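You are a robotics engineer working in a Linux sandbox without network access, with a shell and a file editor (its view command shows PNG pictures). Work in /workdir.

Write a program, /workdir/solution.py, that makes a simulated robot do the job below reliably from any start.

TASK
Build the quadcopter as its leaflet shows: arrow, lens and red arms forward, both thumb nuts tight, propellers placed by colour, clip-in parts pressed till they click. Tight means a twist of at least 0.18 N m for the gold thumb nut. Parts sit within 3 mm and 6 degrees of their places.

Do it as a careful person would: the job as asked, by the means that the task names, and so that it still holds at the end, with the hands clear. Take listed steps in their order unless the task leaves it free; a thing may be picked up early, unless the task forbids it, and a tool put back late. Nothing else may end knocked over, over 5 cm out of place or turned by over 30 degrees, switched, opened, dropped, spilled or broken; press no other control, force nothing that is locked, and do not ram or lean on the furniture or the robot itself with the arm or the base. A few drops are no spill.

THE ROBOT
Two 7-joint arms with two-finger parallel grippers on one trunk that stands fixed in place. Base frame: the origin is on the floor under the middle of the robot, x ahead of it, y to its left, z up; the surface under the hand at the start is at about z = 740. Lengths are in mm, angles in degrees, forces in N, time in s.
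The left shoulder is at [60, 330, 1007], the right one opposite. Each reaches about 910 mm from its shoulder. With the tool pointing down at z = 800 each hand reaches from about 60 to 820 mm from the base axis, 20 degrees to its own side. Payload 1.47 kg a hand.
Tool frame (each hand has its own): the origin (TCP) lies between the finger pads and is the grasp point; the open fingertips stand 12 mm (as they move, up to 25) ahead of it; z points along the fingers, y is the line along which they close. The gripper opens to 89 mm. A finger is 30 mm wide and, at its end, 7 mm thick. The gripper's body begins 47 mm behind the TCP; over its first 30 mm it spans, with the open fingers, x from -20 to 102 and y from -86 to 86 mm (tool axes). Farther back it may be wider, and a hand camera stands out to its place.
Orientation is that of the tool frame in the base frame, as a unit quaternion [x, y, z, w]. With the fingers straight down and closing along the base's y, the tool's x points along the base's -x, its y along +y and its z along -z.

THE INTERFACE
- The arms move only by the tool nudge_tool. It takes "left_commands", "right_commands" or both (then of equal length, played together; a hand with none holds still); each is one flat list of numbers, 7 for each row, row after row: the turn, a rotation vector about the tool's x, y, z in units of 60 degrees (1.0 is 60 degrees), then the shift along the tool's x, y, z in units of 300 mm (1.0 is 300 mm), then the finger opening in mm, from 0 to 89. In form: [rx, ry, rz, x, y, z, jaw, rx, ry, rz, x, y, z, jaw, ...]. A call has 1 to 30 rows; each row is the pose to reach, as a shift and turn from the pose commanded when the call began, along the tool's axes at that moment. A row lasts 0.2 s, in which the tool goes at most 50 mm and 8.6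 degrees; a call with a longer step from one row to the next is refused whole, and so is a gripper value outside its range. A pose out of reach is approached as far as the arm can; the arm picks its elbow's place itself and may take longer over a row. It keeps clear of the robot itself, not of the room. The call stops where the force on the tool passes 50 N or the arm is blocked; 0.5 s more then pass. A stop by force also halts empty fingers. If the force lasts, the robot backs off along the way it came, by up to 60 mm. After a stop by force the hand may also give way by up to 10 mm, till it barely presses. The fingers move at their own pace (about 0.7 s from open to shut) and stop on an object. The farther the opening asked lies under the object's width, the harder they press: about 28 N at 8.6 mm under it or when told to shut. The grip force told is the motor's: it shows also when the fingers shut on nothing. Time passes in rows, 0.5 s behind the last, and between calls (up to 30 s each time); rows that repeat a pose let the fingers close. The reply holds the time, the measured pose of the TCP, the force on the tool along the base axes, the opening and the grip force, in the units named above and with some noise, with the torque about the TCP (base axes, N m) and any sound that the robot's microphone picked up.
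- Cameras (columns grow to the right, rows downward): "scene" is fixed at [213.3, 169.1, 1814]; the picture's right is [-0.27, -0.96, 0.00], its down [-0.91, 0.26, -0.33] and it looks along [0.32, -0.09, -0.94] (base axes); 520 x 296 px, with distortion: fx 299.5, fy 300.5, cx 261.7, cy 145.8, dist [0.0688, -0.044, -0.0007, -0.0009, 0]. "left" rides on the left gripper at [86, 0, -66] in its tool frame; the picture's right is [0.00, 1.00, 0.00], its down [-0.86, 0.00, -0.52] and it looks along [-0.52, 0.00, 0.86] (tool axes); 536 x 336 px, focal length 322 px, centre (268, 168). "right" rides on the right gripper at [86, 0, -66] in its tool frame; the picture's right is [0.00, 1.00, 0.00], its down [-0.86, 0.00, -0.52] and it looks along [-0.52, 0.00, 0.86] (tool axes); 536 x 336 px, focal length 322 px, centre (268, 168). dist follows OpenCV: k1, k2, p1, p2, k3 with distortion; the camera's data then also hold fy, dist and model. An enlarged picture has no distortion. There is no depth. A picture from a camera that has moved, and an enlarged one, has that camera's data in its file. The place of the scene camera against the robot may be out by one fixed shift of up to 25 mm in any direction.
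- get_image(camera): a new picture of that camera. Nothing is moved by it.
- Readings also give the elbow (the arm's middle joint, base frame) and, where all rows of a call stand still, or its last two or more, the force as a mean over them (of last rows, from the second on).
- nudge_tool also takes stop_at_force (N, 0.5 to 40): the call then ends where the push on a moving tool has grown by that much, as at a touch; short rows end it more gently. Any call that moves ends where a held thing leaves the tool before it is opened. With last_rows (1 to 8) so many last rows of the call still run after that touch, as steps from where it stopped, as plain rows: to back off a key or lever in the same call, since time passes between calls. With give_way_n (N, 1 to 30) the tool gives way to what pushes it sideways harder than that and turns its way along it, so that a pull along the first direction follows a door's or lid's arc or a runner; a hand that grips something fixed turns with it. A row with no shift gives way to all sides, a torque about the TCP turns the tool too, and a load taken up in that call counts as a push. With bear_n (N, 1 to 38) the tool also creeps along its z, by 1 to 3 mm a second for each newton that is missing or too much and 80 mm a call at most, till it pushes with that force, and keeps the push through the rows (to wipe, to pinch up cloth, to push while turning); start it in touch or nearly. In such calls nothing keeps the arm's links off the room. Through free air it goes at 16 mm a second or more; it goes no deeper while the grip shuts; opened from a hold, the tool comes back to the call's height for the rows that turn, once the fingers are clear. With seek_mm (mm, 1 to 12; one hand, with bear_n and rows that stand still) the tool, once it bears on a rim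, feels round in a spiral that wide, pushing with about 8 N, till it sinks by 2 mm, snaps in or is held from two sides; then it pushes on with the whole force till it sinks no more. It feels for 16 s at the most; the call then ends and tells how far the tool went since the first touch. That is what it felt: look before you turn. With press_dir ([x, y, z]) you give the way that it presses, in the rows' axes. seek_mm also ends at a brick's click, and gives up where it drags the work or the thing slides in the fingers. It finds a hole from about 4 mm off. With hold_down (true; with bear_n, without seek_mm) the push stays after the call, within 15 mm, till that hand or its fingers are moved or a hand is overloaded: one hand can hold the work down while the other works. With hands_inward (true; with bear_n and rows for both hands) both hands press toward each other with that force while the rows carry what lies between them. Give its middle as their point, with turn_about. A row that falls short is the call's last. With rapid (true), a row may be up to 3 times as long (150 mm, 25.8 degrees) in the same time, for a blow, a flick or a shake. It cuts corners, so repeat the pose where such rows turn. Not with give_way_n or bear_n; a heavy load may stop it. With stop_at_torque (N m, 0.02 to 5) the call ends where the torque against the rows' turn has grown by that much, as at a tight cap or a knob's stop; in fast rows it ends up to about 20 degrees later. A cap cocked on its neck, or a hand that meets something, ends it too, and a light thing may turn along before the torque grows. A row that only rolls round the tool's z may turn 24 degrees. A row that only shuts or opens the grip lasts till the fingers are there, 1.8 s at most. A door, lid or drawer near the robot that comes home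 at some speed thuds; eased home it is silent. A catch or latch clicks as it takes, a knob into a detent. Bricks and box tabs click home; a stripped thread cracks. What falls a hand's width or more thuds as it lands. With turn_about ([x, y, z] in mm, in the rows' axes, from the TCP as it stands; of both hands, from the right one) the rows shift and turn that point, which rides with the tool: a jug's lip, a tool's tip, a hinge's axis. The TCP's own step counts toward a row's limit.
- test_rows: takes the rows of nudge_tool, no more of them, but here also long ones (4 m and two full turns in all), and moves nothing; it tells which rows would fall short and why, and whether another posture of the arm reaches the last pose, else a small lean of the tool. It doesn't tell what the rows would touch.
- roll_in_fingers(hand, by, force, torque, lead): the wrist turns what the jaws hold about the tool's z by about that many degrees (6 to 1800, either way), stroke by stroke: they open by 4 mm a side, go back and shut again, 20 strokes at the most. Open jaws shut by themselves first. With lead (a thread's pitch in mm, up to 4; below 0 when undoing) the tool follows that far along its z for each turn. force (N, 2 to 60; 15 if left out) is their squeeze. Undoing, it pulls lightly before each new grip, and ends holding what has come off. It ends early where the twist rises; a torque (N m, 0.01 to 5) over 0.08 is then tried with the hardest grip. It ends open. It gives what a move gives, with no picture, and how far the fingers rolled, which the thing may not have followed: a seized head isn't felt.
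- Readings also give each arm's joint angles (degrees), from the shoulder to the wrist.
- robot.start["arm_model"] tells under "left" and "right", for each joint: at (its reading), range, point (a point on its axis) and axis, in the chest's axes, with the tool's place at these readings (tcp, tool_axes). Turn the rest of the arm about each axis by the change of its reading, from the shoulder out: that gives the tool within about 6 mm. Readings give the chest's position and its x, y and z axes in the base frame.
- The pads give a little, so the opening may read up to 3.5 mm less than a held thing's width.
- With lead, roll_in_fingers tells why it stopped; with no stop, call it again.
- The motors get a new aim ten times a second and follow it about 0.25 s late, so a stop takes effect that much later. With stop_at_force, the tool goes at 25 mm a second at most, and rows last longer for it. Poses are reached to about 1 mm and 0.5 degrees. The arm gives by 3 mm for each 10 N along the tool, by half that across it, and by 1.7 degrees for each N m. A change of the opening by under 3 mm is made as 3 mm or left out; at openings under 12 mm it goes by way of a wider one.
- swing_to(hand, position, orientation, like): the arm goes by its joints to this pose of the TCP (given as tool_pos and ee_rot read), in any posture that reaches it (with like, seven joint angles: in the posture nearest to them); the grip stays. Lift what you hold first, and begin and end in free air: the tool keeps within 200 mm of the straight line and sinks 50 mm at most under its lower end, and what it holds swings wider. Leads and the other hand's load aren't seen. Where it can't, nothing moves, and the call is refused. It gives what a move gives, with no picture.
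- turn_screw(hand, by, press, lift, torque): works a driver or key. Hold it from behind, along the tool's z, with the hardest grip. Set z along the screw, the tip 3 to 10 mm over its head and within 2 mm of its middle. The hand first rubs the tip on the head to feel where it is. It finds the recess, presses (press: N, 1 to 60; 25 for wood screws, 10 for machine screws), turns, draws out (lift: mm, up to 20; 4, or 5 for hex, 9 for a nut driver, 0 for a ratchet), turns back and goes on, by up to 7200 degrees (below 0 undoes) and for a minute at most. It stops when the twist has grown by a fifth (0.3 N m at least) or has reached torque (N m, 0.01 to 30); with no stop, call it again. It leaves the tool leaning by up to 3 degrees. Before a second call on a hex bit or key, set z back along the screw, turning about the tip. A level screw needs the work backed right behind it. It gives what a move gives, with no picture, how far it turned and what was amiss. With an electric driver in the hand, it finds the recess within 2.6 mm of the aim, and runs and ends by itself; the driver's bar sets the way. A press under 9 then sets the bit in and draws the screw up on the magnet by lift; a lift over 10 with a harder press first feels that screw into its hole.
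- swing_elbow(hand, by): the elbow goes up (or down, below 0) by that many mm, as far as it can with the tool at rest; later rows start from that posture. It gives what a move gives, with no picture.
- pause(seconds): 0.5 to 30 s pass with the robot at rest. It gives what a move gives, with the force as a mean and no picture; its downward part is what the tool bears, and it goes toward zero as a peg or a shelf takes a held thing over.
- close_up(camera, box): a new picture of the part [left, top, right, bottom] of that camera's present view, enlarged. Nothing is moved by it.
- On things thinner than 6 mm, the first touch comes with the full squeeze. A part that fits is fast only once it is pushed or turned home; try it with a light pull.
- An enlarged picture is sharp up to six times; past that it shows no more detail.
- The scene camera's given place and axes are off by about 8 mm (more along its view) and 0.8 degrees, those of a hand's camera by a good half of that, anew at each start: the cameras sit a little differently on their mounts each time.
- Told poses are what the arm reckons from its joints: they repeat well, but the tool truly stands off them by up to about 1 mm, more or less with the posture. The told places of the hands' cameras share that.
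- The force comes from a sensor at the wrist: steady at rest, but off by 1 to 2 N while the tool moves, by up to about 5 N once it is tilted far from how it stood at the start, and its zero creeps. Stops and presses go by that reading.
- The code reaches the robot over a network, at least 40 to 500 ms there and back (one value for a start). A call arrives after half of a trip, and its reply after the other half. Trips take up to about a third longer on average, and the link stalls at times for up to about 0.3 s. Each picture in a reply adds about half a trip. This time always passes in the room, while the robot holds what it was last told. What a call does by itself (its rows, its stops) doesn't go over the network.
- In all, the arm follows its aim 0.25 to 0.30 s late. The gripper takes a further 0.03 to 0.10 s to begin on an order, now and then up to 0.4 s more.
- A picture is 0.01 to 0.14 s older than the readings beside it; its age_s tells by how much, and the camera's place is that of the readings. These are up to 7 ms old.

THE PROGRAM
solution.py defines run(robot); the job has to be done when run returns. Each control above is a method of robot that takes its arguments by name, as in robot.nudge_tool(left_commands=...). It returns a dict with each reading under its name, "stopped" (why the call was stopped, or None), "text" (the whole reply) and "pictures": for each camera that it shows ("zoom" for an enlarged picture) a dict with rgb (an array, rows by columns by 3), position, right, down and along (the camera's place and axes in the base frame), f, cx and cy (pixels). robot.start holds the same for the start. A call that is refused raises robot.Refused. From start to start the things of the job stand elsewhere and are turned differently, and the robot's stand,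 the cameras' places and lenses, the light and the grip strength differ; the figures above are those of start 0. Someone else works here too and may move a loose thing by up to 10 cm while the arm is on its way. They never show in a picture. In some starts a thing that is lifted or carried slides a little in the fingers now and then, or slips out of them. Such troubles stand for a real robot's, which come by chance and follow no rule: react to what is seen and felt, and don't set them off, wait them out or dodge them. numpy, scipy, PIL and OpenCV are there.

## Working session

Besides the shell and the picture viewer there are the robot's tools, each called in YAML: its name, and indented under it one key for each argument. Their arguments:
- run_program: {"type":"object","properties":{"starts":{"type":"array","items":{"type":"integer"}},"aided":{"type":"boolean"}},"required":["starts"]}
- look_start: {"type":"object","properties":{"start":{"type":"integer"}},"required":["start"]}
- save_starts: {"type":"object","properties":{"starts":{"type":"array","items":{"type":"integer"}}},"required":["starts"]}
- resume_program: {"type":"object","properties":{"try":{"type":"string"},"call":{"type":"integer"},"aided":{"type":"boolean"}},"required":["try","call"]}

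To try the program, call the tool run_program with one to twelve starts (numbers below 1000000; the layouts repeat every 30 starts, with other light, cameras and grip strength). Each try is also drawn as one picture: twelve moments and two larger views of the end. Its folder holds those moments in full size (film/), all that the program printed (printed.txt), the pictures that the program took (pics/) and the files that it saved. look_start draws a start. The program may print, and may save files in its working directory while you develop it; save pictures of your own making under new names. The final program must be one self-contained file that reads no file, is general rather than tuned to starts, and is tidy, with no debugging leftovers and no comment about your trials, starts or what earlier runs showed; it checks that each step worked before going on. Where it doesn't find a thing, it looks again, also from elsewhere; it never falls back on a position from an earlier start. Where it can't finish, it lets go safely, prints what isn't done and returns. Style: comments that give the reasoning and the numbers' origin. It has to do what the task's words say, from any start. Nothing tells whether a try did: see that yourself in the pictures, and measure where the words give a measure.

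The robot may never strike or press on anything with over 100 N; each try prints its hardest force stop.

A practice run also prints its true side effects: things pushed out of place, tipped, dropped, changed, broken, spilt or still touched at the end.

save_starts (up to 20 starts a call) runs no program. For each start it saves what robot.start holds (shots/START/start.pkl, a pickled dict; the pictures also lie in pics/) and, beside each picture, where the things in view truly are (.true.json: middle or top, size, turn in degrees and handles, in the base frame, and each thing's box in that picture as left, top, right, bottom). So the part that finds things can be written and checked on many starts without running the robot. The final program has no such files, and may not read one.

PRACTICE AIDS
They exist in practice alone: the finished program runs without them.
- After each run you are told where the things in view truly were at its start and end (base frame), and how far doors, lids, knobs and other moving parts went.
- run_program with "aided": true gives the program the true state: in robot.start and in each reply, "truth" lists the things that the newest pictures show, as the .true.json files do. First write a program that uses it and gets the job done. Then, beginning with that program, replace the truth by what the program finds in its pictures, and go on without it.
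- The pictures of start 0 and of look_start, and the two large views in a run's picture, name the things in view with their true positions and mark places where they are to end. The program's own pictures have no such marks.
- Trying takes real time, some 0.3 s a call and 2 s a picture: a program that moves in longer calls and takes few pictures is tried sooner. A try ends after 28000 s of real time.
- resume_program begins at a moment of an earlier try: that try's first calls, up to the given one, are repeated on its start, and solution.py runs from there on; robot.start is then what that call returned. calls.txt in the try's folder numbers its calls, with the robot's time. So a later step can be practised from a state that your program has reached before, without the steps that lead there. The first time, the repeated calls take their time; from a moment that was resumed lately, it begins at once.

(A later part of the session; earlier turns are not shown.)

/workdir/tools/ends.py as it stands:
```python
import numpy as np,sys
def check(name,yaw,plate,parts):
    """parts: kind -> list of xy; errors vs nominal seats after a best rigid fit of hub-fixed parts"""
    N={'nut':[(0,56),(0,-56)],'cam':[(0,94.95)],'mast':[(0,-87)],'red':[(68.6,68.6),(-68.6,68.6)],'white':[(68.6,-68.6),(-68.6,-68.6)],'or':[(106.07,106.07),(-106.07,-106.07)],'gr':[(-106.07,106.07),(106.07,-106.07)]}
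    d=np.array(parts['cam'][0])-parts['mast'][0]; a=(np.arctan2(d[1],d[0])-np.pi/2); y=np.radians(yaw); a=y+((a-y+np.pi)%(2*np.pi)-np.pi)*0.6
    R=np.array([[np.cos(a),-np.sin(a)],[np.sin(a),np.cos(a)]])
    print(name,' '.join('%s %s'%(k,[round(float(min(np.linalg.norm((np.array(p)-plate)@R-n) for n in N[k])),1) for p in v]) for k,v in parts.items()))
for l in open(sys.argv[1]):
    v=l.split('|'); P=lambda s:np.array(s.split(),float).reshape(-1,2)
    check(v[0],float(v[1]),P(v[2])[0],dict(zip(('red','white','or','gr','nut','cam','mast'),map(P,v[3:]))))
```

View /workdir/runs/039_start241/film.png

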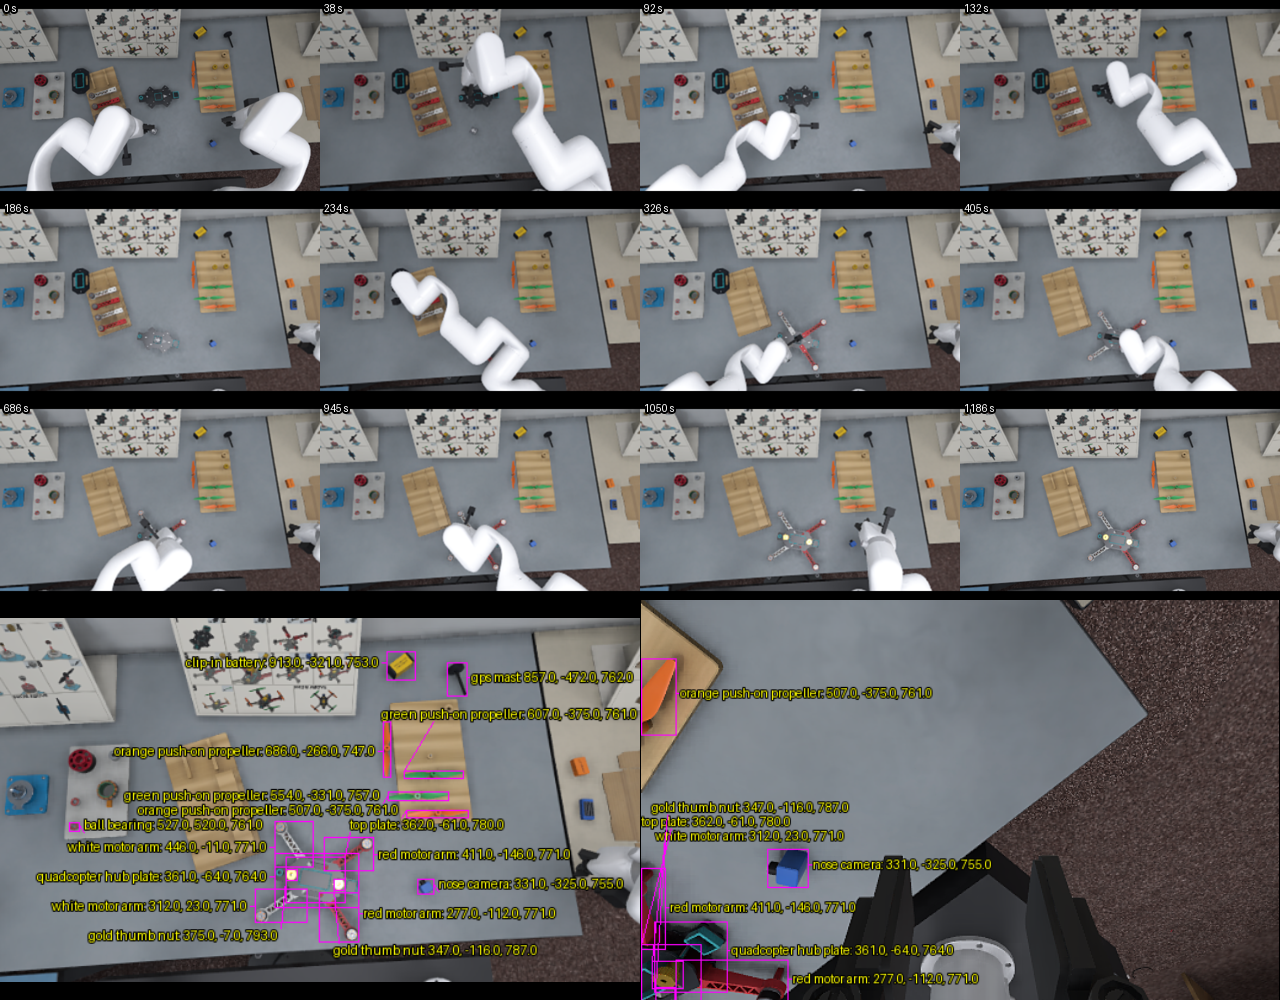

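```bash
cd /workdir; sed -i 's/^\([0-9]*\)|[0-9-]* [0-9-]* \([0-9-]*\)|/\1|\2|/' /tmp/e39.txt; python3 tools/ends.py /tmp/e39.txt; cat src/d_motion.py
```

```text
237 red [1.5, 0.6] white [1.5, 2.4] or [1.4, 2.8] gr [2.2, 1.4] nut [1.0, 1.0] cam [1.0] mast [1.0]
238 red [1.2, 2.2] white [0.7, 0.4] or [0.5, 3.1] gr [1.8, 2.3] nut [1.0, 1.3] cam [1.3] mast [1.0]
239 red [0.6, 1.5] white [1.6, 1.6] or [2.3, 1.9] gr [1.9, 1.2] nut [0.2, 0.2] cam [0.7] mast [0.6]
240 red [1.2, 1.2] white [0.7, 0.7] or [0.9, 1.4] gr [1.4, 2.3] nut [0.2, 0.2] cam [0.7] mast [0.3]
242 red [1.6, 0.6] white [0.6, 1.6] or [1.1, 0.9] gr [0.9, 1.1] nut [0.1, 0.9] cam [0.4] mast [0.5]
243 red [1.3, 2.0] white [0.2, 0.8] or [0.2, 0.9] gr [2.0, 0.2] nut [1.0, 1.3] cam [1.5] mast [1.2]
244 red [2.6, 0.6] white [0.8, 1.6] or [3.9, 2.3] gr [1.7, 1.7] nut [1.1, 1.2] cam [1.1] mast [1.2]
245 red [1.2, 1.1] white [1.2, 1.5] or [1.2, 1.7] gr [1.8, 1.2] nut [0.4, 0.6] cam [0.9] mast [1.0]
246 red [1.4, 0.5] white [1.9, 1.4] or [1.9, 1.4] gr [1.5, 2.4] nut [0.8, 0.6] cam [0.6] mast [1.0]
247 red [1.0, 1.0] white [1.0, 0.3] or [0.9, 0.5] gr [0.9, 0.9] nut [0.4, 0.4] cam [0.5] mast [0.6]
248 red [1.3, 1.1] white [2.1, 2.0] or [1.2, 2.4] gr [3.0, 1.2] nut [0.1, 0.1] cam [0.1] mast [0.2]


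# ---------------------------------------------------------------------------
# The arms
# ---------------------------------------------------------------------------
TABLE = 740.0
BENCH_EDGE, WALL = 200.0, 975.0  # the least x of the bench top's near edge, and of the wall behind it
DOWN = pose(R=np.diag([1.0, -1, -1]))  # fingers down, the camera on the side of +x


class Trouble(Exception):
    """A step went wrong in a way that a fresh look and another try may mend."""


def tool_at(p, yaw, along=-Z):
    """A tool pose: first set fingers down with the camera toward yaw, then leaned to point along."""
    return pose(p) @ swing(-Z, along) @ turn(Z, yaw) @ DOWN


def yaw_of(T):
    return heading((swing(T[:3, 2], -Z) @ T)[:3, 0])


def wrist_of(T):
    """The wrist's place for one or many tool poses."""
    return T[..., :3, 3] - 250 * T[..., :3, 2]


class Linkage:
    """An arm's joints, for telling beforehand which poses it reaches and in what posture."""

    def __init__(self, model, chest):
        self.at, self.range = np.array(model["at"]), np.array(model["range"])
        self.points, self.axes = carry(chest, model["point"]), unit(model["axis"]) @ chest[:3, :3].T
        self.tool = chest @ pose(model["tcp"], Rotation.from_matrix(np.array(model["tool_axes"]).T).as_matrix())
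        self.shoulder, self.sense = self.points[0], np.sign(self.axes[0, 2])

    def chain(self, joints):
        """The tool's pose, and for each joint its axis and a point on that."""
        R, p, axes, points = np.eye(3), np.zeros(3), [], []
        for angle, point, axis in zip(np.radians(joints - self.at), self.points, self.axes):
            axes.append(R @ axis)
            points.append(R @ point + p)
            R = R @ cv2.Rodrigues(axis * angle)[0]
            p = points[-1] - R @ point
        return pose(p, R) @ self.tool, np.array(axes), np.array(points)

    def forward(self, joints):
        """The tool's pose, and its turn and shift for a radian of each joint."""
        T, axes, points = self.chain(joints)
        return T, np.hstack([axes, np.cross(axes, T[:3, 3] - points)]).T

    def roll(self, T):
        """Nearly the last joint's angle: how far the camera is turned from facing away from the shoulder."""
        return wrap(yaw_of(T) - self.bearing(T))

    def bearing(self, T):
        return heading(wrist_of(T) - self.shoulder)

    def span(self, T):
        """How far out from the shoulder the wrist stands."""
        return norm((wrist_of(T) - self.shoulder)[:2])

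    def posture(self, T):
        """Joint angles that reach T with the elbow up and some room to spare, or None."""
        wrist, girdle = wrist_of(T), abs(self.shoulder[1])
        # 725 mm are upper arm, forearm and the wrist's offset, all in line; 165 mm keep the wrist off the shoulders.
        nearest = self.shoulder[0], np.clip(wrist[1], -girdle, girdle), self.shoulder[2]
        if norm(wrist - self.shoulder) > 725 or norm(wrist - nearest) < 165:
            return None
        wish = np.array([self.sense * self.bearing(T), 20, 0, 100, 0, 80, -self.sense * self.roll(T)])
        freedom = np.array([3, 10, 1, 10, 2, 10, 10.0])  # the third and fifth joints are to stay near 0
        joints, scale = wish.copy(), np.r_[np.full(3, 200.0), np.ones(3)]
        for step in range(25):
            now, J = self.forward(joints)
            miss = scale * np.r_[twist(T @ inv(now))[:3], T[:3, 3] - now[:3, 3]]
            if norm(miss) < 0.5:
                spare = np.minimum(joints - self.range[:, 0], self.range[:, 1] - joints).min()
                # The arm is straight when the fourth joint is at about 23 degrees.
                return joints if spare > 6 and joints[3] > 30 else None
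            J = scale[:, None] * J * freedom
            back = np.radians(wish - joints) / freedom * (0.3 if step < 8 else 0)
            move = np.degrees(freedom * (back + J.T @ np.linalg.solve(J @ J.T + 400 * np.eye(6), miss - J @ back)))
            joints += move * min(1, 30 / np.abs(move).max())
        return None


class Hand:
    """One arm with its camera, and the latest readings of both."""

    def __init__(self, rig, name):
        self.rig, self.name = rig, name
        start = rig.robot.start
        self.side = 1 if name == "left" else -1
        self.arm = Linkage(start["arm_model"][name], pose(start["chest position"], np.array(start["chest axes"]).T))
        self.shoulder, self.roll = self.arm.shoulder, self.arm.roll
        self.correction, self.grey = np.eye(4), np.full(3, 135.0)
        self.bias, self.proud = np.zeros(3), 0.0  # see Rig.tie_cameras
        self.note(start)
        self.jaw, self.load, self.parked = 89.0, None, False

    def note(self, reply):
        turned = Rotation.from_quat(reply[self.name + "_ee_rot"]).as_matrix()
        self.tool = pose(np.array(reply[self.name + "_tool_pos"]) + self.bias, turned)
        self.force = np.array(reply[self.name + "_ft_force"])
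        self.opening = reply[self.name + "_opening"]
        self.joints = np.array(reply[self.name + "_joint angles"])

    def line(self, A, B, mm=48.0, degrees=8.3):
        """Poses from A to B. The wrist rolls the way that doesn't pass its end stop."""
        lean = [twist(swing(-Z, T[:3, 2]))[:3] for T in (A, B)]
        spin = wrap(yaw_of(B) - yaw_of(A))
        if abs(spin) > 25:
            spin = self.roll(B) - self.roll(A) + wrap(self.arm.bearing(B) - self.arm.bearing(A))
        count = int(max(norm(B[:3, 3] - A[:3, 3]) / mm, np.hypot(spin, np.degrees(norm(lean[1] - lean[0]))) / degrees)) + 1
        while True:
            poses = [untwist(np.r_[lean[0] + (lean[1] - lean[0]) * s, A[:3, 3] + (B[:3, 3] - A[:3, 3]) * s])
                     @ turn(Z, yaw_of(A) + spin * s) @ DOWN for s in np.linspace(0, 1, count + 1)]
            if all(gap(a, b)[1] <= degrees for a, b in zip(poses, poses[1:])):
                return poses[1:]
            count += 1

    def rows(self, poses, jaw=None):
        steps = [twist(inv(self.tool) @ T) for T in poses]
        return [float(x) for v in steps for x in (*np.degrees(v[:3]) / 60, *v[3:] / 300, self.jaw if jaw is None else jaw)]

    def nudge(self, poses, **options):
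        return self.rig.call("nudge_tool", **{self.name + "_commands": self.rows(poses)}, **options)

    def follow(self, goals, mm=48.0, **options):
        """Goes through the goals in straight lines; ends early where the robot stops a call."""
        poses = [T for A, B in zip([self.tool] + goals, goals) for T in self.line(A, B, mm)]
        while True:
            # A call's rows are counted from its first pose, so it can't hold half a turn.
            count = next((i for i, T in enumerate(poses[:30]) if gap(self.tool, T)[1] > 165), 30)
            reply, poses = self.nudge(poses[:count], **options), poses[count:]
            if reply["stopped"] or not poses:
                return reply

    def swing_to(self, T, joints):
        quaternion = Rotation.from_matrix(T[:3, :3]).as_quat()
        return self.rig.call("swing_to", hand=self.name, position=(T[:3, 3] - self.bias).tolist(),
                             orientation=quaternion.tolist(), like=joints.tolist())

    def set_jaw(self, jaw):
        self.jaw = float(np.clip(jaw, 0, 89))
        return self.nudge([self.tool])

    def picture(self, points=None, margin=10):
        """A picture, enlarged round these points if they leave room for that."""
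        size = self.rig.size
        box = None
        if points is not None:
            local = carry(inv(self.tool @ LENS @ self.correction), points)
            pixels = local[:, :2] / local[:, 2:] * self.rig.focal[self.name] + size / 2
            pad = margin * self.rig.focal[self.name] / local[:, 2].min()
            low, high = np.maximum(pixels.min(0) - pad, 0), np.minimum(pixels.max(0) + pad, size)
            half = max(((high - low) / size).max(), 1 / 5) * size / 2
            middle = np.clip((low + high) / 2, half, size - half)
            if half[0] < 0.45 * size[0]:
                box = [int(v) for v in (*(middle - half), *(middle + half))]
        if box:
            data = self.rig.call("close_up", camera=self.name, box=box)["pictures"]["zoom"]
        else:
            data = self.rig.call("get_image", camera=self.name)["pictures"][self.name]
        data = dict(data, position=data["position"] - self.proud * np.array(data["along"]))
        picture = Picture(data, self.correction, self.grey)
        picture.hands = [(fingers(round(self.opening)), picture.tool)]
        return picture


def viewpoint(target, distance, yaw, pitch):
    """The tool pose whose camera faces the target from that far, pitch degrees off straight down."""
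    along = carry(turn(Z, yaw) @ turn(Y, pitch), -Z)
    T = turn(Z, yaw) @ turn(Y, pitch - angle_between(LENS[:3, 2], Z)) @ DOWN
    return pose(np.asarray(target) - along * distance - carry(T, LENS[:3, 3])) @ T


class Rig:
    """The robot with its two hands."""

    def __init__(self, robot):
        self.robot = robot
        self.clicks = 0  # how many clips hold: one snaps as it takes, and pops if it comes out again
        pictures = robot.start["pictures"]
        self.size = np.array(pictures["left"]["rgb"].shape[1::-1])
        self.focal = {name: pictures[name]["f"] for name in ("left", "right")}
        self.hands = self.left, self.right = Hand(self, "left"), Hand(self, "right")
        self.tie_cameras(robot.start)

    def tie_cameras(self, start):
        """The readings of the TCPs stand off the told places of the cameras by a small shift, alike for both hands.

        What one camera has more of it along its view, beyond the noise, is how far that one stands proud of LENS.
        """
        told = [start["pictures"][hand.name] for hand in self.hands]
        offsets = [data["position"] - (hand.tool @ LENS)[:3, 3] for hand, data in zip(self.hands, told)]
        for hand, data, offset in zip(self.hands, told, offsets):
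            along = np.array(data["along"])
            proud = max((offset - other) @ along for other in offsets)
            hand.proud = proud if proud > 1.2 else 0.0
            hand.bias = offset - hand.proud * along
            hand.note(start)

    def other(self, hand):
        return self.right if hand is self.left else self.left

    def call(self, control, **arguments):
        reply = getattr(self.robot, control)(**arguments)
        for line in reply["text"].splitlines():
            if line.startswith("heard"):
                self.clicks += line.count("snap") - line.count("pop")
        if "left_tool_pos" in reply:
            for hand in self.hands:
                hand.note(reply)
        return reply


def calibrate(pictures, kind, T):
    """Finds how the camera truly sits on its mount from several pictures of one still thing.

    Each picture gives the thing's pose before the camera; only the right correction makes them
    all agree on one pose in the room. Returns the correction, that pose, and how many pictures served.
    """
    correction = np.eye(4)
    mount = stiffness(0.6, (4, 4, 6))  # the stated errors of a hand's camera
    for reaches in ((8, 5, 3, 1.5), (2, 1), (1, 0.7)):
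        views = []
        for picture in pictures:
            picture.camera = picture.told @ correction
            fit = fit_pose(kind.shape, T, [picture], stiffness(5, 15), reaches)
            if fit.share < 0.6:
                # Until the correction is known, the thing may show 20 mm from where it is expected.
                found = recognise(kind, [picture], T[:3, 3], 40, TABLE, [Z])
                found = found and fit_pose(kind.shape, found.T, [picture], stiffness(5, 15), (6, 3, 1.5, 1))
                fit = found if found and found.merit > fit.merit else fit
            if fit.share > 0.35:
                # The arm's own reckoning is off by some 0.4 mm and 0.07 degrees from pose to pose.
                spread = np.linalg.inv(fit.information + stiffness(5, 15)) + np.linalg.inv(stiffness(0.07, 0.4))
                views.append((picture.told, inv(picture.camera) @ fit.T, np.linalg.cholesky(np.linalg.inv(spread)).T))

        def misfit(v):
            moved, place = untwist(v[:6]), T @ untwist(v[6:])
            flat = np.r_[place[:2, 2] / np.radians(0.15), (place[2, 3] - TABLE) / 1.5]
            return np.concatenate([root @ twist(inv(told @ moved @ seen) @ place) for told, seen, root in views]
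                                  + [np.sqrt(mount) @ v[:6], flat])

        result = least_squares(misfit, np.r_[twist(correction), np.zeros(6)], loss="soft_l1", f_scale=2, x_scale="jac")
        correction, T = untwist(result.x[:6]), T @ untwist(result.x[6:])
    for picture in pictures:
        picture.camera = picture.told @ correction
    return correction, T, len(views)
```

```bash
cd /workdir; cat src/h_job.py
```

```text
# ---------------------------------------------------------------------------
# The job
# ---------------------------------------------------------------------------
class Step:
    """One part to mount.

    seat: its pose in the hub's frame. entry: how far over the seat it first meets what guides it.
    clips: whether it clicks. lean: how far the tool may lean meanwhile.
    """

    def __init__(self, name, kind, seat, entry, clips, lean=25):
        self.name, self.kind, self.entry, self.clips, self.lean = name, kind, entry, clips, lean
        # Push fits take up to 30 N. The other parts slide on, and a nut takes its thread, at 5 N or so.
        self.push = 35 if clips else 9
        self.bases = ARMS if kind in PROPELLERS else [PLATE] if kind is BATTERY else [HUB]  # what it goes on
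        # Heights are known to within 2 mm, so a part that gets this low is surely in its guide.
        self.rim = max(entry - 3, 4)
        self.hover = max(entry + 14, 45 - seat[2, 3])  # how far over the seat it is aimed: clear of its guide and the pins
        turns = kind.folds or 24
        self.seats = [seat @ turn(Z, 360 * k / turns) for k in range(turns)]


CORNERS = {"front right": 45, "front left": 135, "rear left": 225, "rear right": 315}
# In the leaflet's order. The propellers lie across their arms, where the fingers have most room.
STEPS = (
    [Step("flight controller", CONTROLLER, shift(z=12), 5.3, True)]
    + [Step(corner + " arm", RED_ARM if "front" in corner else WHITE_ARM, turn(Z, angle) @ shift(100), 17, False)
       for corner, angle in CORNERS.items()]
    + [Step("top plate", PLATE, shift(z=34), 14.5, False)]
    + [Step(end + " thumb nut", NUT, shift(0, y, 37), 11.5, False) for end, y in (("front", 56), ("rear", -56))]
    + [Step("battery", BATTERY, shift(z=37), 11, True), Step("GPS mast", MAST, shift(0, -87, 12), 21, True, 70),
       Step("nose camera", CAMERA, shift(0, 90, 12), 9.5, True)]
    + [Step(corner + " propeller", kind, turn(Z, CORNERS[corner]) @ shift(150, 0, 52.4) @ turn(Z, 90), 9.6, True)
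       for corner, kind in (("front right", ORANGE), ("rear left", ORANGE), ("front left", GREEN), ("rear right", GREEN))])

THREAD, LEAD = 4.8, 0.8  # a nut takes its thread this far over its seat, and goes down this much a turn
# N m. The task asks for 0.18, and the wrist's reading is good to about 0.02.
TIGHT, TIGHT_ENOUGH = 0.28, 0.21
TRIES = 12
# Where a part is tried when it stands on the rim of its seat, in mm toward the camera and
# sideways. A seat catches a part from about 1.2 mm off, and depth is what a picture tells worst.
GROPES = [(0, 0), (1.5, 0), (-1.5, 0), (0, 1.5), (0, -1.5), (3, 0), (-3, 0), (1.5, 1.5), (-1.5, -1.5), (1.5, -1.5), (-1.5, 1.5)]
# Spots over which six pictures, each about 720 by 450 mm, cover the bench; and others between them.
FIRST_LOOKS = [(420, 350), (740, 380), (720, 40), (480, -20), (420, -350), (740, -380)]
SECOND_LOOKS = [(x, y) for y, xs in ((450, (380, 600, 800)), (170, (760, 560, 340)),
                                     (-170, (340, 560, 760)), (-480, (800, 600, 380))) for x in xs]


class Builder(Worker):
    # -- getting ready --

    def get_to_know(self):
        """Surveys the bench and calibrates both cameras on the hub plate."""
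        bench, self.bench.things = self.bench, []
        by_hand = self.overview(FIRST_LOOKS)
        for hand, pictures in by_hand.items():
            hand.grey = bench_grey(pictures)
            for picture in pictures:
                picture.balance(hand.grey)
        pictures = sum(by_hand.values(), [])
        bench.find_leaflets(pictures)
        bench.take_stock(pictures, [HUB], together=False)
        if not bench.all_of(HUB):
            bench.take_stock(sum(self.overview(SECOND_LOOKS, 330).values(), []), [HUB], together=False)
        if not bench.all_of(HUB):
            raise Trouble("the hub plate is nowhere to be seen")
        levels = []
        for hand in (self.rig.right, self.rig.left):
            views = self.views(hand, bench.hub, [(330, -110, 22), (210, -50, 30), (230, 10, 12), (420, 60, 15), (220, 120, 30)])
            hand.correction, T, count = calibrate(views, HUB, bench.hub.T)
            if count < 3:
                raise Trouble("the hub plate didn't show clearly enough")
            bench.move_hub(T)
            levels.append(T[2, 3])
            for picture in by_hand[hand]:
                picture.camera = picture.told @ hand.correction
        bench.level = np.mean(levels)
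        bench.find_leaflets(pictures)
        bench.take_stock(pictures, BOARDS + PARTS)
        if bench.missing():
            bench.take_stock(sum(self.overview(SECOND_LOOKS, 330).values(), []), BOARDS + PARTS)
        bench.find_foreign(pictures)
        self.ready = True

    def look_again(self):
        """A new survey. What is missing then is sought on top of other things, and from nearer and other places."""
        bench = self.bench
        pictures = sum(self.overview(FIRST_LOOKS).values(), [])
        bench.refresh(pictures)
        # A poor fit may be a chance likeness; it is believed only when no more pictures are to be had.
        bench.take_stock(pictures, PARTS, 0.6)
        if bench.missing():
            near = self.views(self.nearest_hand(bench.hub.middle), bench.hub, [(330, 0, 0), (300, -60, 25), (300, 60, 25)], 130)
            bench.fit_core(near, 3)
            self.look_on_seat(near)
            bench.take_stock(near + pictures, PARTS, 0.6, perched=True)
        if bench.missing():
            pictures = sum(self.overview(SECOND_LOOKS, 330).values(), [])
            bench.refresh(pictures)
            bench.take_stock(pictures, PARTS, 0.6)
            bench.take_stock(near + pictures, PARTS, perched=True)
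        if bench.missing():
            bench.duds = []

    def look_on_seat(self, pictures):
        """A part that slipped on its way down may have dropped right into its guide."""
        bench = self.bench
        for step in self.undone()[:1]:
            thing = Thing(step.kind, bench.hub.T @ step.seats[0])
            thing.step, thing.home, thing.seat = step, step.seats[0], step.seats[0]
            if step.kind in bench.missing() and not bench.mounted(step) and self.over_seat(thing, pictures, 0.6)[0]:
                bench.things.append(thing)

    def clear(self, site):
        """Moves the loose parts out of the way of a quadcopter built there."""
        self.bench.kept_free = [(step.kind.shape, site @ step.seats[0]) for step in STEPS] + [(HUB.shape, site)]
        for thing in self.planner.in_the_way(site):
            self.move_aside(thing)

    def move_aside(self, thing):
        """Lays a loose part on a free spot, or else gets it into the open; tells whether either could be done."""
        pictures = self.locate(thing, self.nearest_hand(thing.middle))
        pick = self.planner.any_pick(thing)
        if pick:
            self.take(pick, pictures)
            self.lay_aside(pick.hand)
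        return bool(pick) or self.work_loose(thing)

    def settle_hub(self):
        """Draws the hub plate to where both hands reach all of the finished quadcopter."""
        planner, hub = self.planner, self.bench.hub
        site = planner.site()
        if site is None:
            return
        self.clear(site)
        for pick in itertools.islice(planner.picks(hub, self.rig.hands), 40):
            goals = sorted((site, site @ turn(Z, 180)), key=lambda T: abs(pick.hand.roll(T @ pick.grasp.T)))
            goals = [T for T in goals if planner.can_set(pick.hand, T @ pick.grasp.T, pick.grasp.pinch.width, hub)]
            if goals:
                self.take(pick, [])
                self.put_down(pick.hand, goals[0])
                return self.find_hub(self.views(pick.hand, hub, [(260, 0, 18)]), 4)
        raise Trouble("the hub plate can't be taken")

    # -- one part --

    def fetch(self, step):
        """Ends with a part in a hand, held so that it can go to its seat; returns that hand."""
        bench, planner, kind = self.bench, self.planner, step.kind
        for _ in range(5):
            if not bench.loose(kind):
                raise Trouble(f"no {kind.name} is in sight")
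            plans = {thing: planner.direct(thing, step, self.rig.hands) for thing in bench.loose(kind)}
            # Of two alike, one that lies on the quadcopter goes first, then one that has been dealt with already.
            thing = min(plans, key=lambda one: (not bench.perched(one), not one.seen, plans[one].cost if plans[one] else 50))
            pictures = self.locate(thing, plans[thing].hand if plans[thing] else self.nearest_hand(thing.middle))
            direct = planner.direct(thing, step, self.rig.hands)
            relay = None if direct and direct.cost < 5 else planner.relay(thing, kind.rests[:1])
            if relay and direct and (thing.laid or relay.cost > direct.cost - 1):
                relay = None
            pick = relay or direct or planner.handover(thing, step)
            rest = np.argmax(kind.rests @ thing.T[2, :3])
            if pick is None:
                # It may at least be brought to a better rest, or to a better place.
                pick = relay = rest > 1 and planner.relay(thing, kind.rests[:rest]) or planner.any_pick(thing)
            if pick is None:
                if not self.work_loose(thing) and not any(self.move_aside(other) for other in bench.neighbours(thing)):
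                    raise Trouble(f"the fingers can't get at the {kind.name}")
                continue
            self.take(pick, pictures)
            hand = pick.hand if pick in (relay, direct) else self.hand_over(pick.hand, step)
            # Which way an arrow or a label faces is sure only once it has been seen from above.
            sure = rest == 0 or kind not in (CONTROLLER, BATTERY)
            if sure and pick is not relay and self.seat_of(hand, step) is not None:
                return hand
            self.lay_aside(hand, step)
            thing.laid = True
        raise Trouble(f"no good hold was found on the {kind.name}")

    def seat_of(self, hand, step):
        """The seat to which the held part can go as it is held, or None."""
        tool, pinch = inv(hand.load.T), hand.load.pinch
        if not pinch.firm or lean_of(tool) > step.lean + 12:
            return None
        # Should the fingertips land on the seat's rim just before the part is home, a fingertip does the rest.
        return self.planner.seat_for(hand, shift(z=2.5) @ tool, pinch.width, step, spare=-1.5)

    def aim(self, hand, step, seat):
        """Looks at the held part and its seat in one picture, so that the camera's errors cancel."""
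        bench, load = self.bench, hand.load
        over = bench.hub.T @ seat @ inv(load.T)
        # Right over its motor, a propeller and the fingers would hide the shaft.
        aside = min((28, -28), key=lambda mm: abs(hand.arm.span(over @ shift(y=mm)) - 480)) * (step.kind in PROPELLERS)
        hover = pose(over[:3, 1] * aside + Z * step.hover) @ over
        if gap(hand.tool, hover)[0] < 60:
            hand.follow([shift(z=max(0, hover[2, 3] - hand.tool[2, 3])) @ hand.tool, hover], mm=15)
        else:
            self.travel(hand, hover)
        picture = hand.picture()
        if not self.check_load(hand, picture) or self.seat_of(hand, step) is None:
            raise Trouble(f"the {step.kind.name} has shifted in the fingers")
        picture.hands.append((step.kind.shape, picture.tool @ load.T))
        hand.tool = picture.tool
        base = self.find_base(step, picture)
        return base.T @ inv(base.home) @ seat

    def find_base(self, step, picture):
        """Measures the part on which a step's seat is."""
        bench = self.bench
        bases = [thing for thing in bench.built() if thing.kind in step.bases]
        base = min(bases, key=lambda thing: gap(thing.seat, step.seats[0])[0])
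        found = bench.fit_core([picture], 2) and base.kind not in ARMS
        # The top plate hides nearly all of the hub; then the arms show that this hasn't moved.
        witnesses = [base] + [thing for thing in bench.built() if thing.kind in ARMS and step.kind is PLATE]
        if not any(bench.fit_mounted(thing, [picture]) for thing in witnesses) and not found:
            raise Trouble("the quadcopter isn't where it was")
        return base

    def push(self, hand, home, force, rim=np.inf):
        """Lowers the tool from free air and presses, till a click, that force or 5 mm under the height home.

        More than rim over home it presses lightly only. Returns how far over home it got.
        """
        zero, clicks, guarded = hand.force, self.rig.clicks, False
        for _ in range(40):
            load, height = hand.force - zero, hand.tool[2, 3] - home
            if self.rig.clicks > clicks or height < -4.5 or load[2] > (min(force, 11) if height > rim else force):
                break
            # After a touch the hand gives way till it barely presses, so a plain step has to follow.
            guarded = not guarded and load[2] < 1.2 and height > 1
            if guarded:
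                hand.follow([shift(z=-height - 3) @ hand.tool], mm=3, stop_at_force=3)
            else:
                # The arm gives 0.15 mm to a newton from the side; most of that is given up at each step.
                hand.nudge([shift(*0.1 * load[:2], -1.5) @ hand.tool] * 2)
        # The spring is taken out of the arm, all but 4 N, or it would plunge when the fingers open.
        hand.nudge([shift(*0.1 * load[:2], 0.28 * max(0, load[2] - 4)) @ hand.tool] * 2)
        return height

    def insert(self, hand, step):
        """Takes the held part to its seat and presses it on."""
        load, clicks = hand.load, self.rig.clicks
        seat = self.seat_of(hand, step)
        for ahead, aside in GROPES:
            place = self.aim(hand, step, seat)
            goal = place @ inv(load.T)
            goal = pose(carry(turn(Z, yaw_of(goal)), (ahead, aside, 0))) @ goal
            hand.follow([shift(z=step.entry + 12) @ goal, shift(z=step.entry + 5) @ goal], mm=8, stop_at_force=5)
            if gap(hand.tool, shift(z=step.entry + 5) @ goal)[0] > 3:
                raise Trouble(f"something is in the way of the {step.name}")
            height = self.push(hand, goal[2, 3], step.push, step.rim)
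            self.mind_load(hand)
            if height < step.rim or self.rig.clicks > clicks:
                break
        else:
            raise Trouble(f"the {step.name} didn't go onto its seat")
        thing = load.thing
        thing.T, thing.step, thing.home, thing.seat = place, step, seat, inv(self.bench.hub.T) @ place
        self.bench.things.append(thing)
        self.let_go(hand, load.pinch.width)
        thing.fast = self.rig.clicks > clicks if step.clips else abs(height) < 2.5 and step.kind is not NUT
        self.rise(hand)
        return thing

    def over_seat(self, thing, pictures, least=0.4):
        """Whether that share of a part's outline shows over its seat; and the pose that fits best."""
        # A nut waits on its thread, and a part that hasn't clicked may stand anywhere in its guide.
        heights = [THREAD] if thing.kind is NUT and not thing.rolled else np.arange(0, 1 if thing.fast else thing.step.rim, 3.0)
        for picture in pictures:
            picture.blockers = self.bench.hiders(thing)
        fit = max((fit_pose(thing.kind.shape, shift(z=up) @ thing.T, pictures, stiffness(2, 1.5, thing.anchor), (3, 2, 1, 0.7))
                   for up in heights), key=lambda fit: fit.merit)
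        off = inv(thing.T) @ fit.T
        miss = carry(off, thing.anchor) - thing.anchor
        near = norm(miss[:2]) < 2.5 and miss[2] < heights[-1] + 3.5 and angle_between(off[:3, 2], Z) < 6
        return near and fit.share > least, fit.T

    def verify(self, thing):
        """Makes sure by sight that a part stands over its seat."""
        hand = min(self.rig.hands, key=lambda hand: hand.parked)
        # A glance from where the hand is will do if the part was felt to go on; else it takes two views.
        if (thing.fast or thing.kind is NUT) and not hand.parked:
            pictures = [self.picture_of(hand, None)]
            if self.bench.fit_core(pictures, 2) and self.over_seat(thing, pictures)[0]:
                return
        pictures = self.views(hand, thing, [(230, -45, 25), (230, 45, 35)], 90)
        self.find_hub(pictures)
        seated, T = self.over_seat(thing, pictures)
        if not seated:
            thing.T = T
            self.unseat(thing)

    def unseat(self, thing):
        """A part that isn't on its seat counts as loose again, and will be picked up anew."""
        name, thing.step, thing.seat, thing.fast = thing.step.name, None, None, False
        raise Trouble(f"the {name} isn't on its seat")

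    def press_on(self, thing, force):
        """Presses on a mounted part with shut fingers; returns how far over its seat it stands."""
        plan = self.planner.fingertip(thing)
        if plan is None:
            raise Trouble(f"no fingertip gets at the {thing.step.name}")
        (hand, T), was = plan, thing.T
        hand.jaw = 0.0
        self.travel(hand, shift(z=45) @ T)
        base = self.find_base(thing.step, self.picture_of(hand, None))
        T = base.T @ inv(base.home) @ thing.home @ inv(was) @ T
        self.slide(hand, shift(z=35) @ T)
        height = self.push(hand, T[2, 3], force, thing.step.rim + 2)
        self.rise(hand)
        return height

    def tighten(self, nut):
        """One hand holds the hub, or it would turn along; the other runs the nut down."""
        turner, over, pick = self.planner.on_nut(nut)
        turner.jaw = NUT.shape.high[0] * 2 + 12
        self.travel(turner, shift(z=35) @ over)
        self.grip(pick, [], alone=False)
        left = max(0, THREAD - nut.rolled / 360 * LEAD)
        picture = self.picture_of(turner, carry(nut.T, NUT.shape.points), nut)
        fit = fit_pose(NUT.shape, shift(z=left) @ nut.T, [picture], stiffness(0.5, (1.5, 1.5, 0.3)), (3, 2, 1, 0.7))
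        if fit.share < 0.35:
            raise Trouble("the thumb nut isn't on its stud")
        over = shift(*(fit.T - nut.T)[:2, 3]) @ over
        self.slide(turner, shift(z=left) @ over, slow=True)
        twists = []
        for _ in range(6):
            # The fingers follow the nut down, but no farther than its seat.
            lead = LEAD * np.clip((turner.tool[2, 3] - over[2, 3]) / 2, 0.05, 1)
            reply = self.rig.call("roll_in_fingers", hand=turner.name, by=1800, force=15, torque=TIGHT, lead=float(lead))
            nut.rolled += abs(reply.get("fingers rolled", 0))
            # Weak fingers slip short of the twist asked for; the reply then tells how much they gave.
            told = re.search(r"about ([\d.]+) N m", reply["stopped"] or "")
            if reply["stopped"]:
                twists.append(TIGHT if "torque asked" in reply["stopped"] else float(told[1]) if told else 0.0)
                if twists[-1] in (0, TIGHT) or len(twists) > 2:
                    break
        self.let_go(turner, 28)
        self.let_go(pick.hand, pick.grasp.pinch.width)
        self.rise(turner)
        self.park(pick.hand)
        if max(twists, default=0) < TIGHT_ENOUGH:
            raise Trouble("the thumb nut didn't come tight")
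        # A twist that rises after far too few turns may be a jam.
        if nut.rolled < 0.6 * 360 * THREAD / LEAD and self.press_on(nut, 4) > 2.5:
            raise Trouble("the thumb nut is stuck over its seat")
        nut.fast = True

    def mount(self, step):
        thing = self.bench.mounted(step)
        if thing is None:
            self.clear(self.bench.hub.T)
            thing = self.insert(self.fetch(step), step)
        if not (step.clips and thing.fast):
            self.verify(thing)
        if step.kind is NUT:
            self.tighten(thing)
        elif not thing.fast:
            clicks = self.rig.clicks
            height = self.press_on(thing, step.push)
            thing.fast = self.rig.clicks > clicks if step.clips else abs(height) < 2.5
            if not thing.fast:
                self.unseat(thing)

    def inspect(self):
        """Every clip that was heard to take has to hold still."""
        clipped = [thing for thing in self.bench.built() if thing.step and thing.step.clips]
        for thing in reversed(clipped):
            if self.rig.clicks < len(clipped) and thing.kind is not CONTROLLER:
                self.verify(thing)
                self.press_on(thing, thing.step.push)

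    def askew(self, arm, pictures):
        """How many mm a mounted arm's motor stands to the left of its place; 0 if it doesn't show."""
        return carry(inv(arm.home) @ arm.seat, MOTOR)[1] if self.bench.fit_mounted(arm, pictures) else 0.0

    def turn_back(self, arm, mm):
        """Swings a mounted arm's motor that far to the right. The hub is held where there is room for that."""
        pick, hold = self.planner.on_beam(arm)
        if pick is None:
            return
        hand = pick.hand
        hand.jaw = pick.grasp.opening(pick.spare)
        self.travel(hand, arm.T @ pick.T @ shift(z=-APPROACH))
        if hold:
            self.grip(hold, [], alone=False)
        self.grip(pick, [], alone=False)
        angle = np.degrees(mm / (ROOT[0] - MOTOR[0]))
        hand.follow([turned_about(hand.tool, carry(arm.T, ROOT), turn(Z, angle))], mm=1.5, stop_at_force=12)
        self.let_go(hand, pick.grasp.pinch.width)
        self.empty_hands()
        self.park(self.rig.other(hand))

    def straighten(self):
        """The arms have play on their pins, and each nudge to the hub works them askew. Each gets three tries."""
        bench = self.bench
        # A propeller may be 3 mm off, and is measured to 0.6 mm. Two tight nuts may clamp an arm
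        # for good, so until then another millimetre is kept in hand.
        limit = 1.4 if any(step.kind is NUT for step in self.undone()) else 2.4
        arms = [thing for thing in bench.built() if thing.kind in ARMS]
        tries, lost, worst = 3 * arms, dict.fromkeys(arms, 0.0), None
        while tries:
            pictures = self.views(self.nearest_hand(bench.hub.middle), bench.hub, [(340, -90, 10), (340, 90, 10)], 110)
            self.find_hub(pictures)
            aside = {arm: self.askew(arm, pictures) for arm in arms}
            if worst:
                # What a turn left undone went into the give of pads and joints, and will do so again.
                lost[worst] += aside[worst]
            worst = max(tries, key=lambda arm: abs(aside[arm]))
            if abs(aside[worst]) < limit:
                return
            tries.remove(worst)
            self.turn_back(worst, aside[worst] + lost[worst])

    # -- when something goes wrong --

    def empty_hands(self):
        for hand in self.rig.hands:
            load = hand.load
            if load and load.thing in self.bench.things:
                self.let_go(hand, load.pinch.width)
        for hand in self.rig.hands:
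            self.rise(hand)
        for hand in self.rig.hands:
            if hand.load:
                self.lay_aside(hand)

    def persist(self, action, *arguments, tries=TRIES):
        """Tries an action again and again, each time with empty hands and after a fresh look."""
        for self.attempt in range(tries):
            try:
                if self.attempt:
                    self.empty_hands()
                    if self.ready:
                        self.look_again()
                action(*arguments)
                return True
            except Exception as trouble:  # also a refused call, or a fit that has nothing to go by
                print(f"Trouble: {trouble}.")
        return False

    def undone(self):
        return [step for step in STEPS if not getattr(self.bench.mounted(step), "fast", False)]

    def prepare(self):
        return self.persist(self.get_to_know) and self.persist(self.settle_hub)

    def assemble(self):
        """Takes the steps in their order, and gives up at one that can't be done."""
        # The last check may find a part gone from its seat; there is a second round for that.
        for _ in range(2):
            for step in self.undone():
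                if not self.persist(self.mount, step):
                    return
                if step.kind in (PLATE, NUT) or not self.undone():
                    self.persist(self.straighten, tries=3)
            if not self.persist(self.inspect):
                return

    def stand_back(self):
        self.ready = False  # no more surveys
        self.empty_hands()
        for hand in self.rig.hands:
            self.park(hand)

    def set_down(self):
        """The last resort: what is still held is lowered straight down till it touches, and left there."""
        for hand in self.rig.hands:
            if hand.load:
                hand.follow([shift(z=-self.height(hand, hand.tool) - 5) @ hand.tool], mm=5, stop_at_force=3.5)
                self.let_go(hand, hand.opening)


def run(robot):
    builder = Builder(robot)
    if builder.prepare():
        builder.assemble()
    if not builder.persist(builder.stand_back, tries=3):
        builder.persist(builder.set_down, tries=1)
    undone = ", ".join(step.name for step in builder.undone())
    print(f"Not done: {undone}." if undone else "The quadcopter is built.")
```

```bash
cd /workdir; sed -n 255,385p runs/039_start241/calls.txt | awk '{printf "%s %s %s | ", $1,$2,$4} NR%6==0{print ""}'; ls runs/039_start241/pics | tail -n 130 | tr '\n' ' '
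```

```text
255 405.2 nudge_tool | 256 406.3 nudge_tool | 257 407.4 nudge_tool | 258 408.4 nudge_tool | 259 409.5 nudge_tool | 260 410.9 nudge_tool | 
261 412.6 nudge_tool | 262 412.8 get_image | 263 414.6 swing_to | 264 416.0 nudge_tool | 265 418.6 swing_to | 266 419.9 nudge_tool | 
267 420.0 close_up | 268 423.0 nudge_tool | 269 424.2 nudge_tool | 270 424.4 close_up | 271 426.4 nudge_tool | 272 488.5 roll_in_fingers | 
273 548.0 roll_in_fingers | 274 583.7 roll_in_fingers | 275 584.7 nudge_tool | 276 586.4 nudge_tool | 277 587.4 nudge_tool | 278 589.1 nudge_tool | 
279 590.4 nudge_tool | 280 593.0 swing_to | 281 595.2 swing_to | 282 595.3 close_up | 283 600.5 swing_to | 284 600.6 close_up | 
285 604.3 swing_to | 286 608.4 swing_to | 287 609.4 nudge_tool | 288 611.7 swing_to | 289 612.7 nudge_tool | 290 612.8 close_up | 
291 615.9 nudge_tool | 292 617.1 nudge_tool | 293 618.2 nudge_tool | 294 619.1 swing_to | 295 620.1 nudge_tool | 296 620.3 close_up | 
297 623.2 nudge_tool | 298 624.3 nudge_tool | 299 625.3 nudge_tool | 300 626.4 nudge_tool | 301 627.8 nudge_tool | 302 629.3 nudge_tool | 
303 631.0 nudge_tool | 304 632.0 nudge_tool | 305 633.1 nudge_tool | 306 635.4 swing_to | 307 641.4 swing_to | 308 641.6 get_image | 
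309 646.6 swing_to | 310 646.8 get_image | 311 648.9 swing_to | 312 650.1 nudge_tool | 313 652.4 swing_to | 314 653.4 nudge_tool | 
315 653.5 close_up | 316 656.8 nudge_tool | 317 657.8 nudge_tool | 318 658.9 nudge_tool | 319 659.7 swing_to | 320 660.8 nudge_tool | 
321 660.9 close_up | 322 663.9 nudge_tool | 323 665.0 nudge_tool | 324 665.8 nudge_tool | 325 666.9 nudge_tool | 326 668.5 nudge_tool | 
327 670.4 nudge_tool | 328 672.1 nudge_tool | 329 673.1 nudge_tool | 330 674.2 nudge_tool | 331 676.6 swing_to | 332 680.8 swing_to | 
333 680.9 get_image | 334 686.0 swing_to | 335 686.1 get_image | 336 688.3 swing_to | 337 689.4 nudge_tool | 338 691.6 swing_to | 
339 692.6 nudge_tool | 340 692.8 close_up | 341 695.8 nudge_tool | 342 696.9 nudge_tool | 343 698.0 nudge_tool | 344 698.8 swing_to | 
345 699.9 nudge_tool | 346 700.0 close_up | 347 703.0 nudge_tool | 348 704.1 nudge_tool | 349 705.1 nudge_tool | 350 706.2 nudge_tool | 
351 707.6 nudge_tool | 352 708.7 nudge_tool | 353 710.1 nudge_tool | 354 711.2 nudge_tool | 355 712.3 nudge_tool | 356 715.3 swing_to | 
357 719.6 swing_to | 358 719.7 get_image | 359 724.8 swing_to | 360 724.9 get_image | 361 728.5 swing_to | 362 730.5 swing_to | 
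363 730.6 close_up | 364 734.2 swing_to | 365 734.3 close_up | 366 736.6 swing_to | 367 737.6 nudge_tool | 368 737.8 close_up | 
369 740.8 nudge_tool | 370 741.8 nudge_tool | 371 743.4 nudge_tool | 372 744.8 nudge_tool | 373 745.1 close_up | 374 748.0 swing_to | 
375 749.1 nudge_tool | 376 749.2 get_image | 377 750.6 nudge_tool | 378 752.3 nudge_tool | 379 753.4 nudge_tool | 380 754.5 nudge_tool | 
381 755.5 nudge_tool | 382 756.6 nudge_tool | 383 758.2 nudge_tool | 384 760.0 nudge_tool | 385 760.2 get_image | 541_zoom.json 541_zoom.png 543_zoom.json 543_zoom.png 554_left.json 554_left.png 556_left.json 556_left.png 558_left.json 558_left.png 561_right.json 561_right.png 563_right.json 563_right.png 565_right.json 565_right.png 566_right.json 566_right.png 569_zoom.json 569_zoom.png 571_zoom.json 571_zoom.png 582_left.json 582_left.png 584_left.json 584_left.png 586_left.json 586_left.png 589_right.json 589_right.png 591_right.json 591_right.png 593_right.json 593_right.png 594_right.json 594_right.png 596_right.json 596_right.png 598_zoom.json 598_zoom.png 610_left.json 610_left.png 612_left.json 612_left.png 614_left.json 614_left.png 617_right.json 617_right.png 619_right.json 619_right.png 621_right.json 621_right.png 622_right.json 622_right.png 624_zoom.json 624_zoom.png 626_zoom.json 626_zoom.png 637_left.json 637_left.png 639_left.json 639_left.png 641_left.json 641_left.png 644_right.json 644_right.png 647_right.json 647_right.png 649_right.json 649_right.png 650_right.json 650_right.png 652_zoom.json 652_zoom.png 654_zoom.json 654_zoom.png 665_left.json 665_left.png 667_left.json 667_left.png 669_left.json 669_left.png 672_right.json 672_right.png 674_right.json 674_right.png 676_right.json 676_right.png 677_right.json 677_right.png 679_right.json 679_right.png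 681_zoom.json 681_zoom.png 693_left.json 693_left.png 695_left.json 695_left.png 697_left.json 697_left.png 700_right.json 700_right.png 702_right.json 702_right.png 704_right.json 704_right.png 705_right.json 705_right.png 707_zoom.json 707_zoom.png 709_zoom.json 709_zoom.png 720_left.json 720_left.png 722_left.json 722_left.png 724_left.json 724_left.png 727_right.json 727_right.png 729_right.json 729_right.png 732_right.json 732_right.png 733_right.json 733_right.png 735_zoom.json 735_zoom.png 737_zoom.json 737_zoom.png 
```

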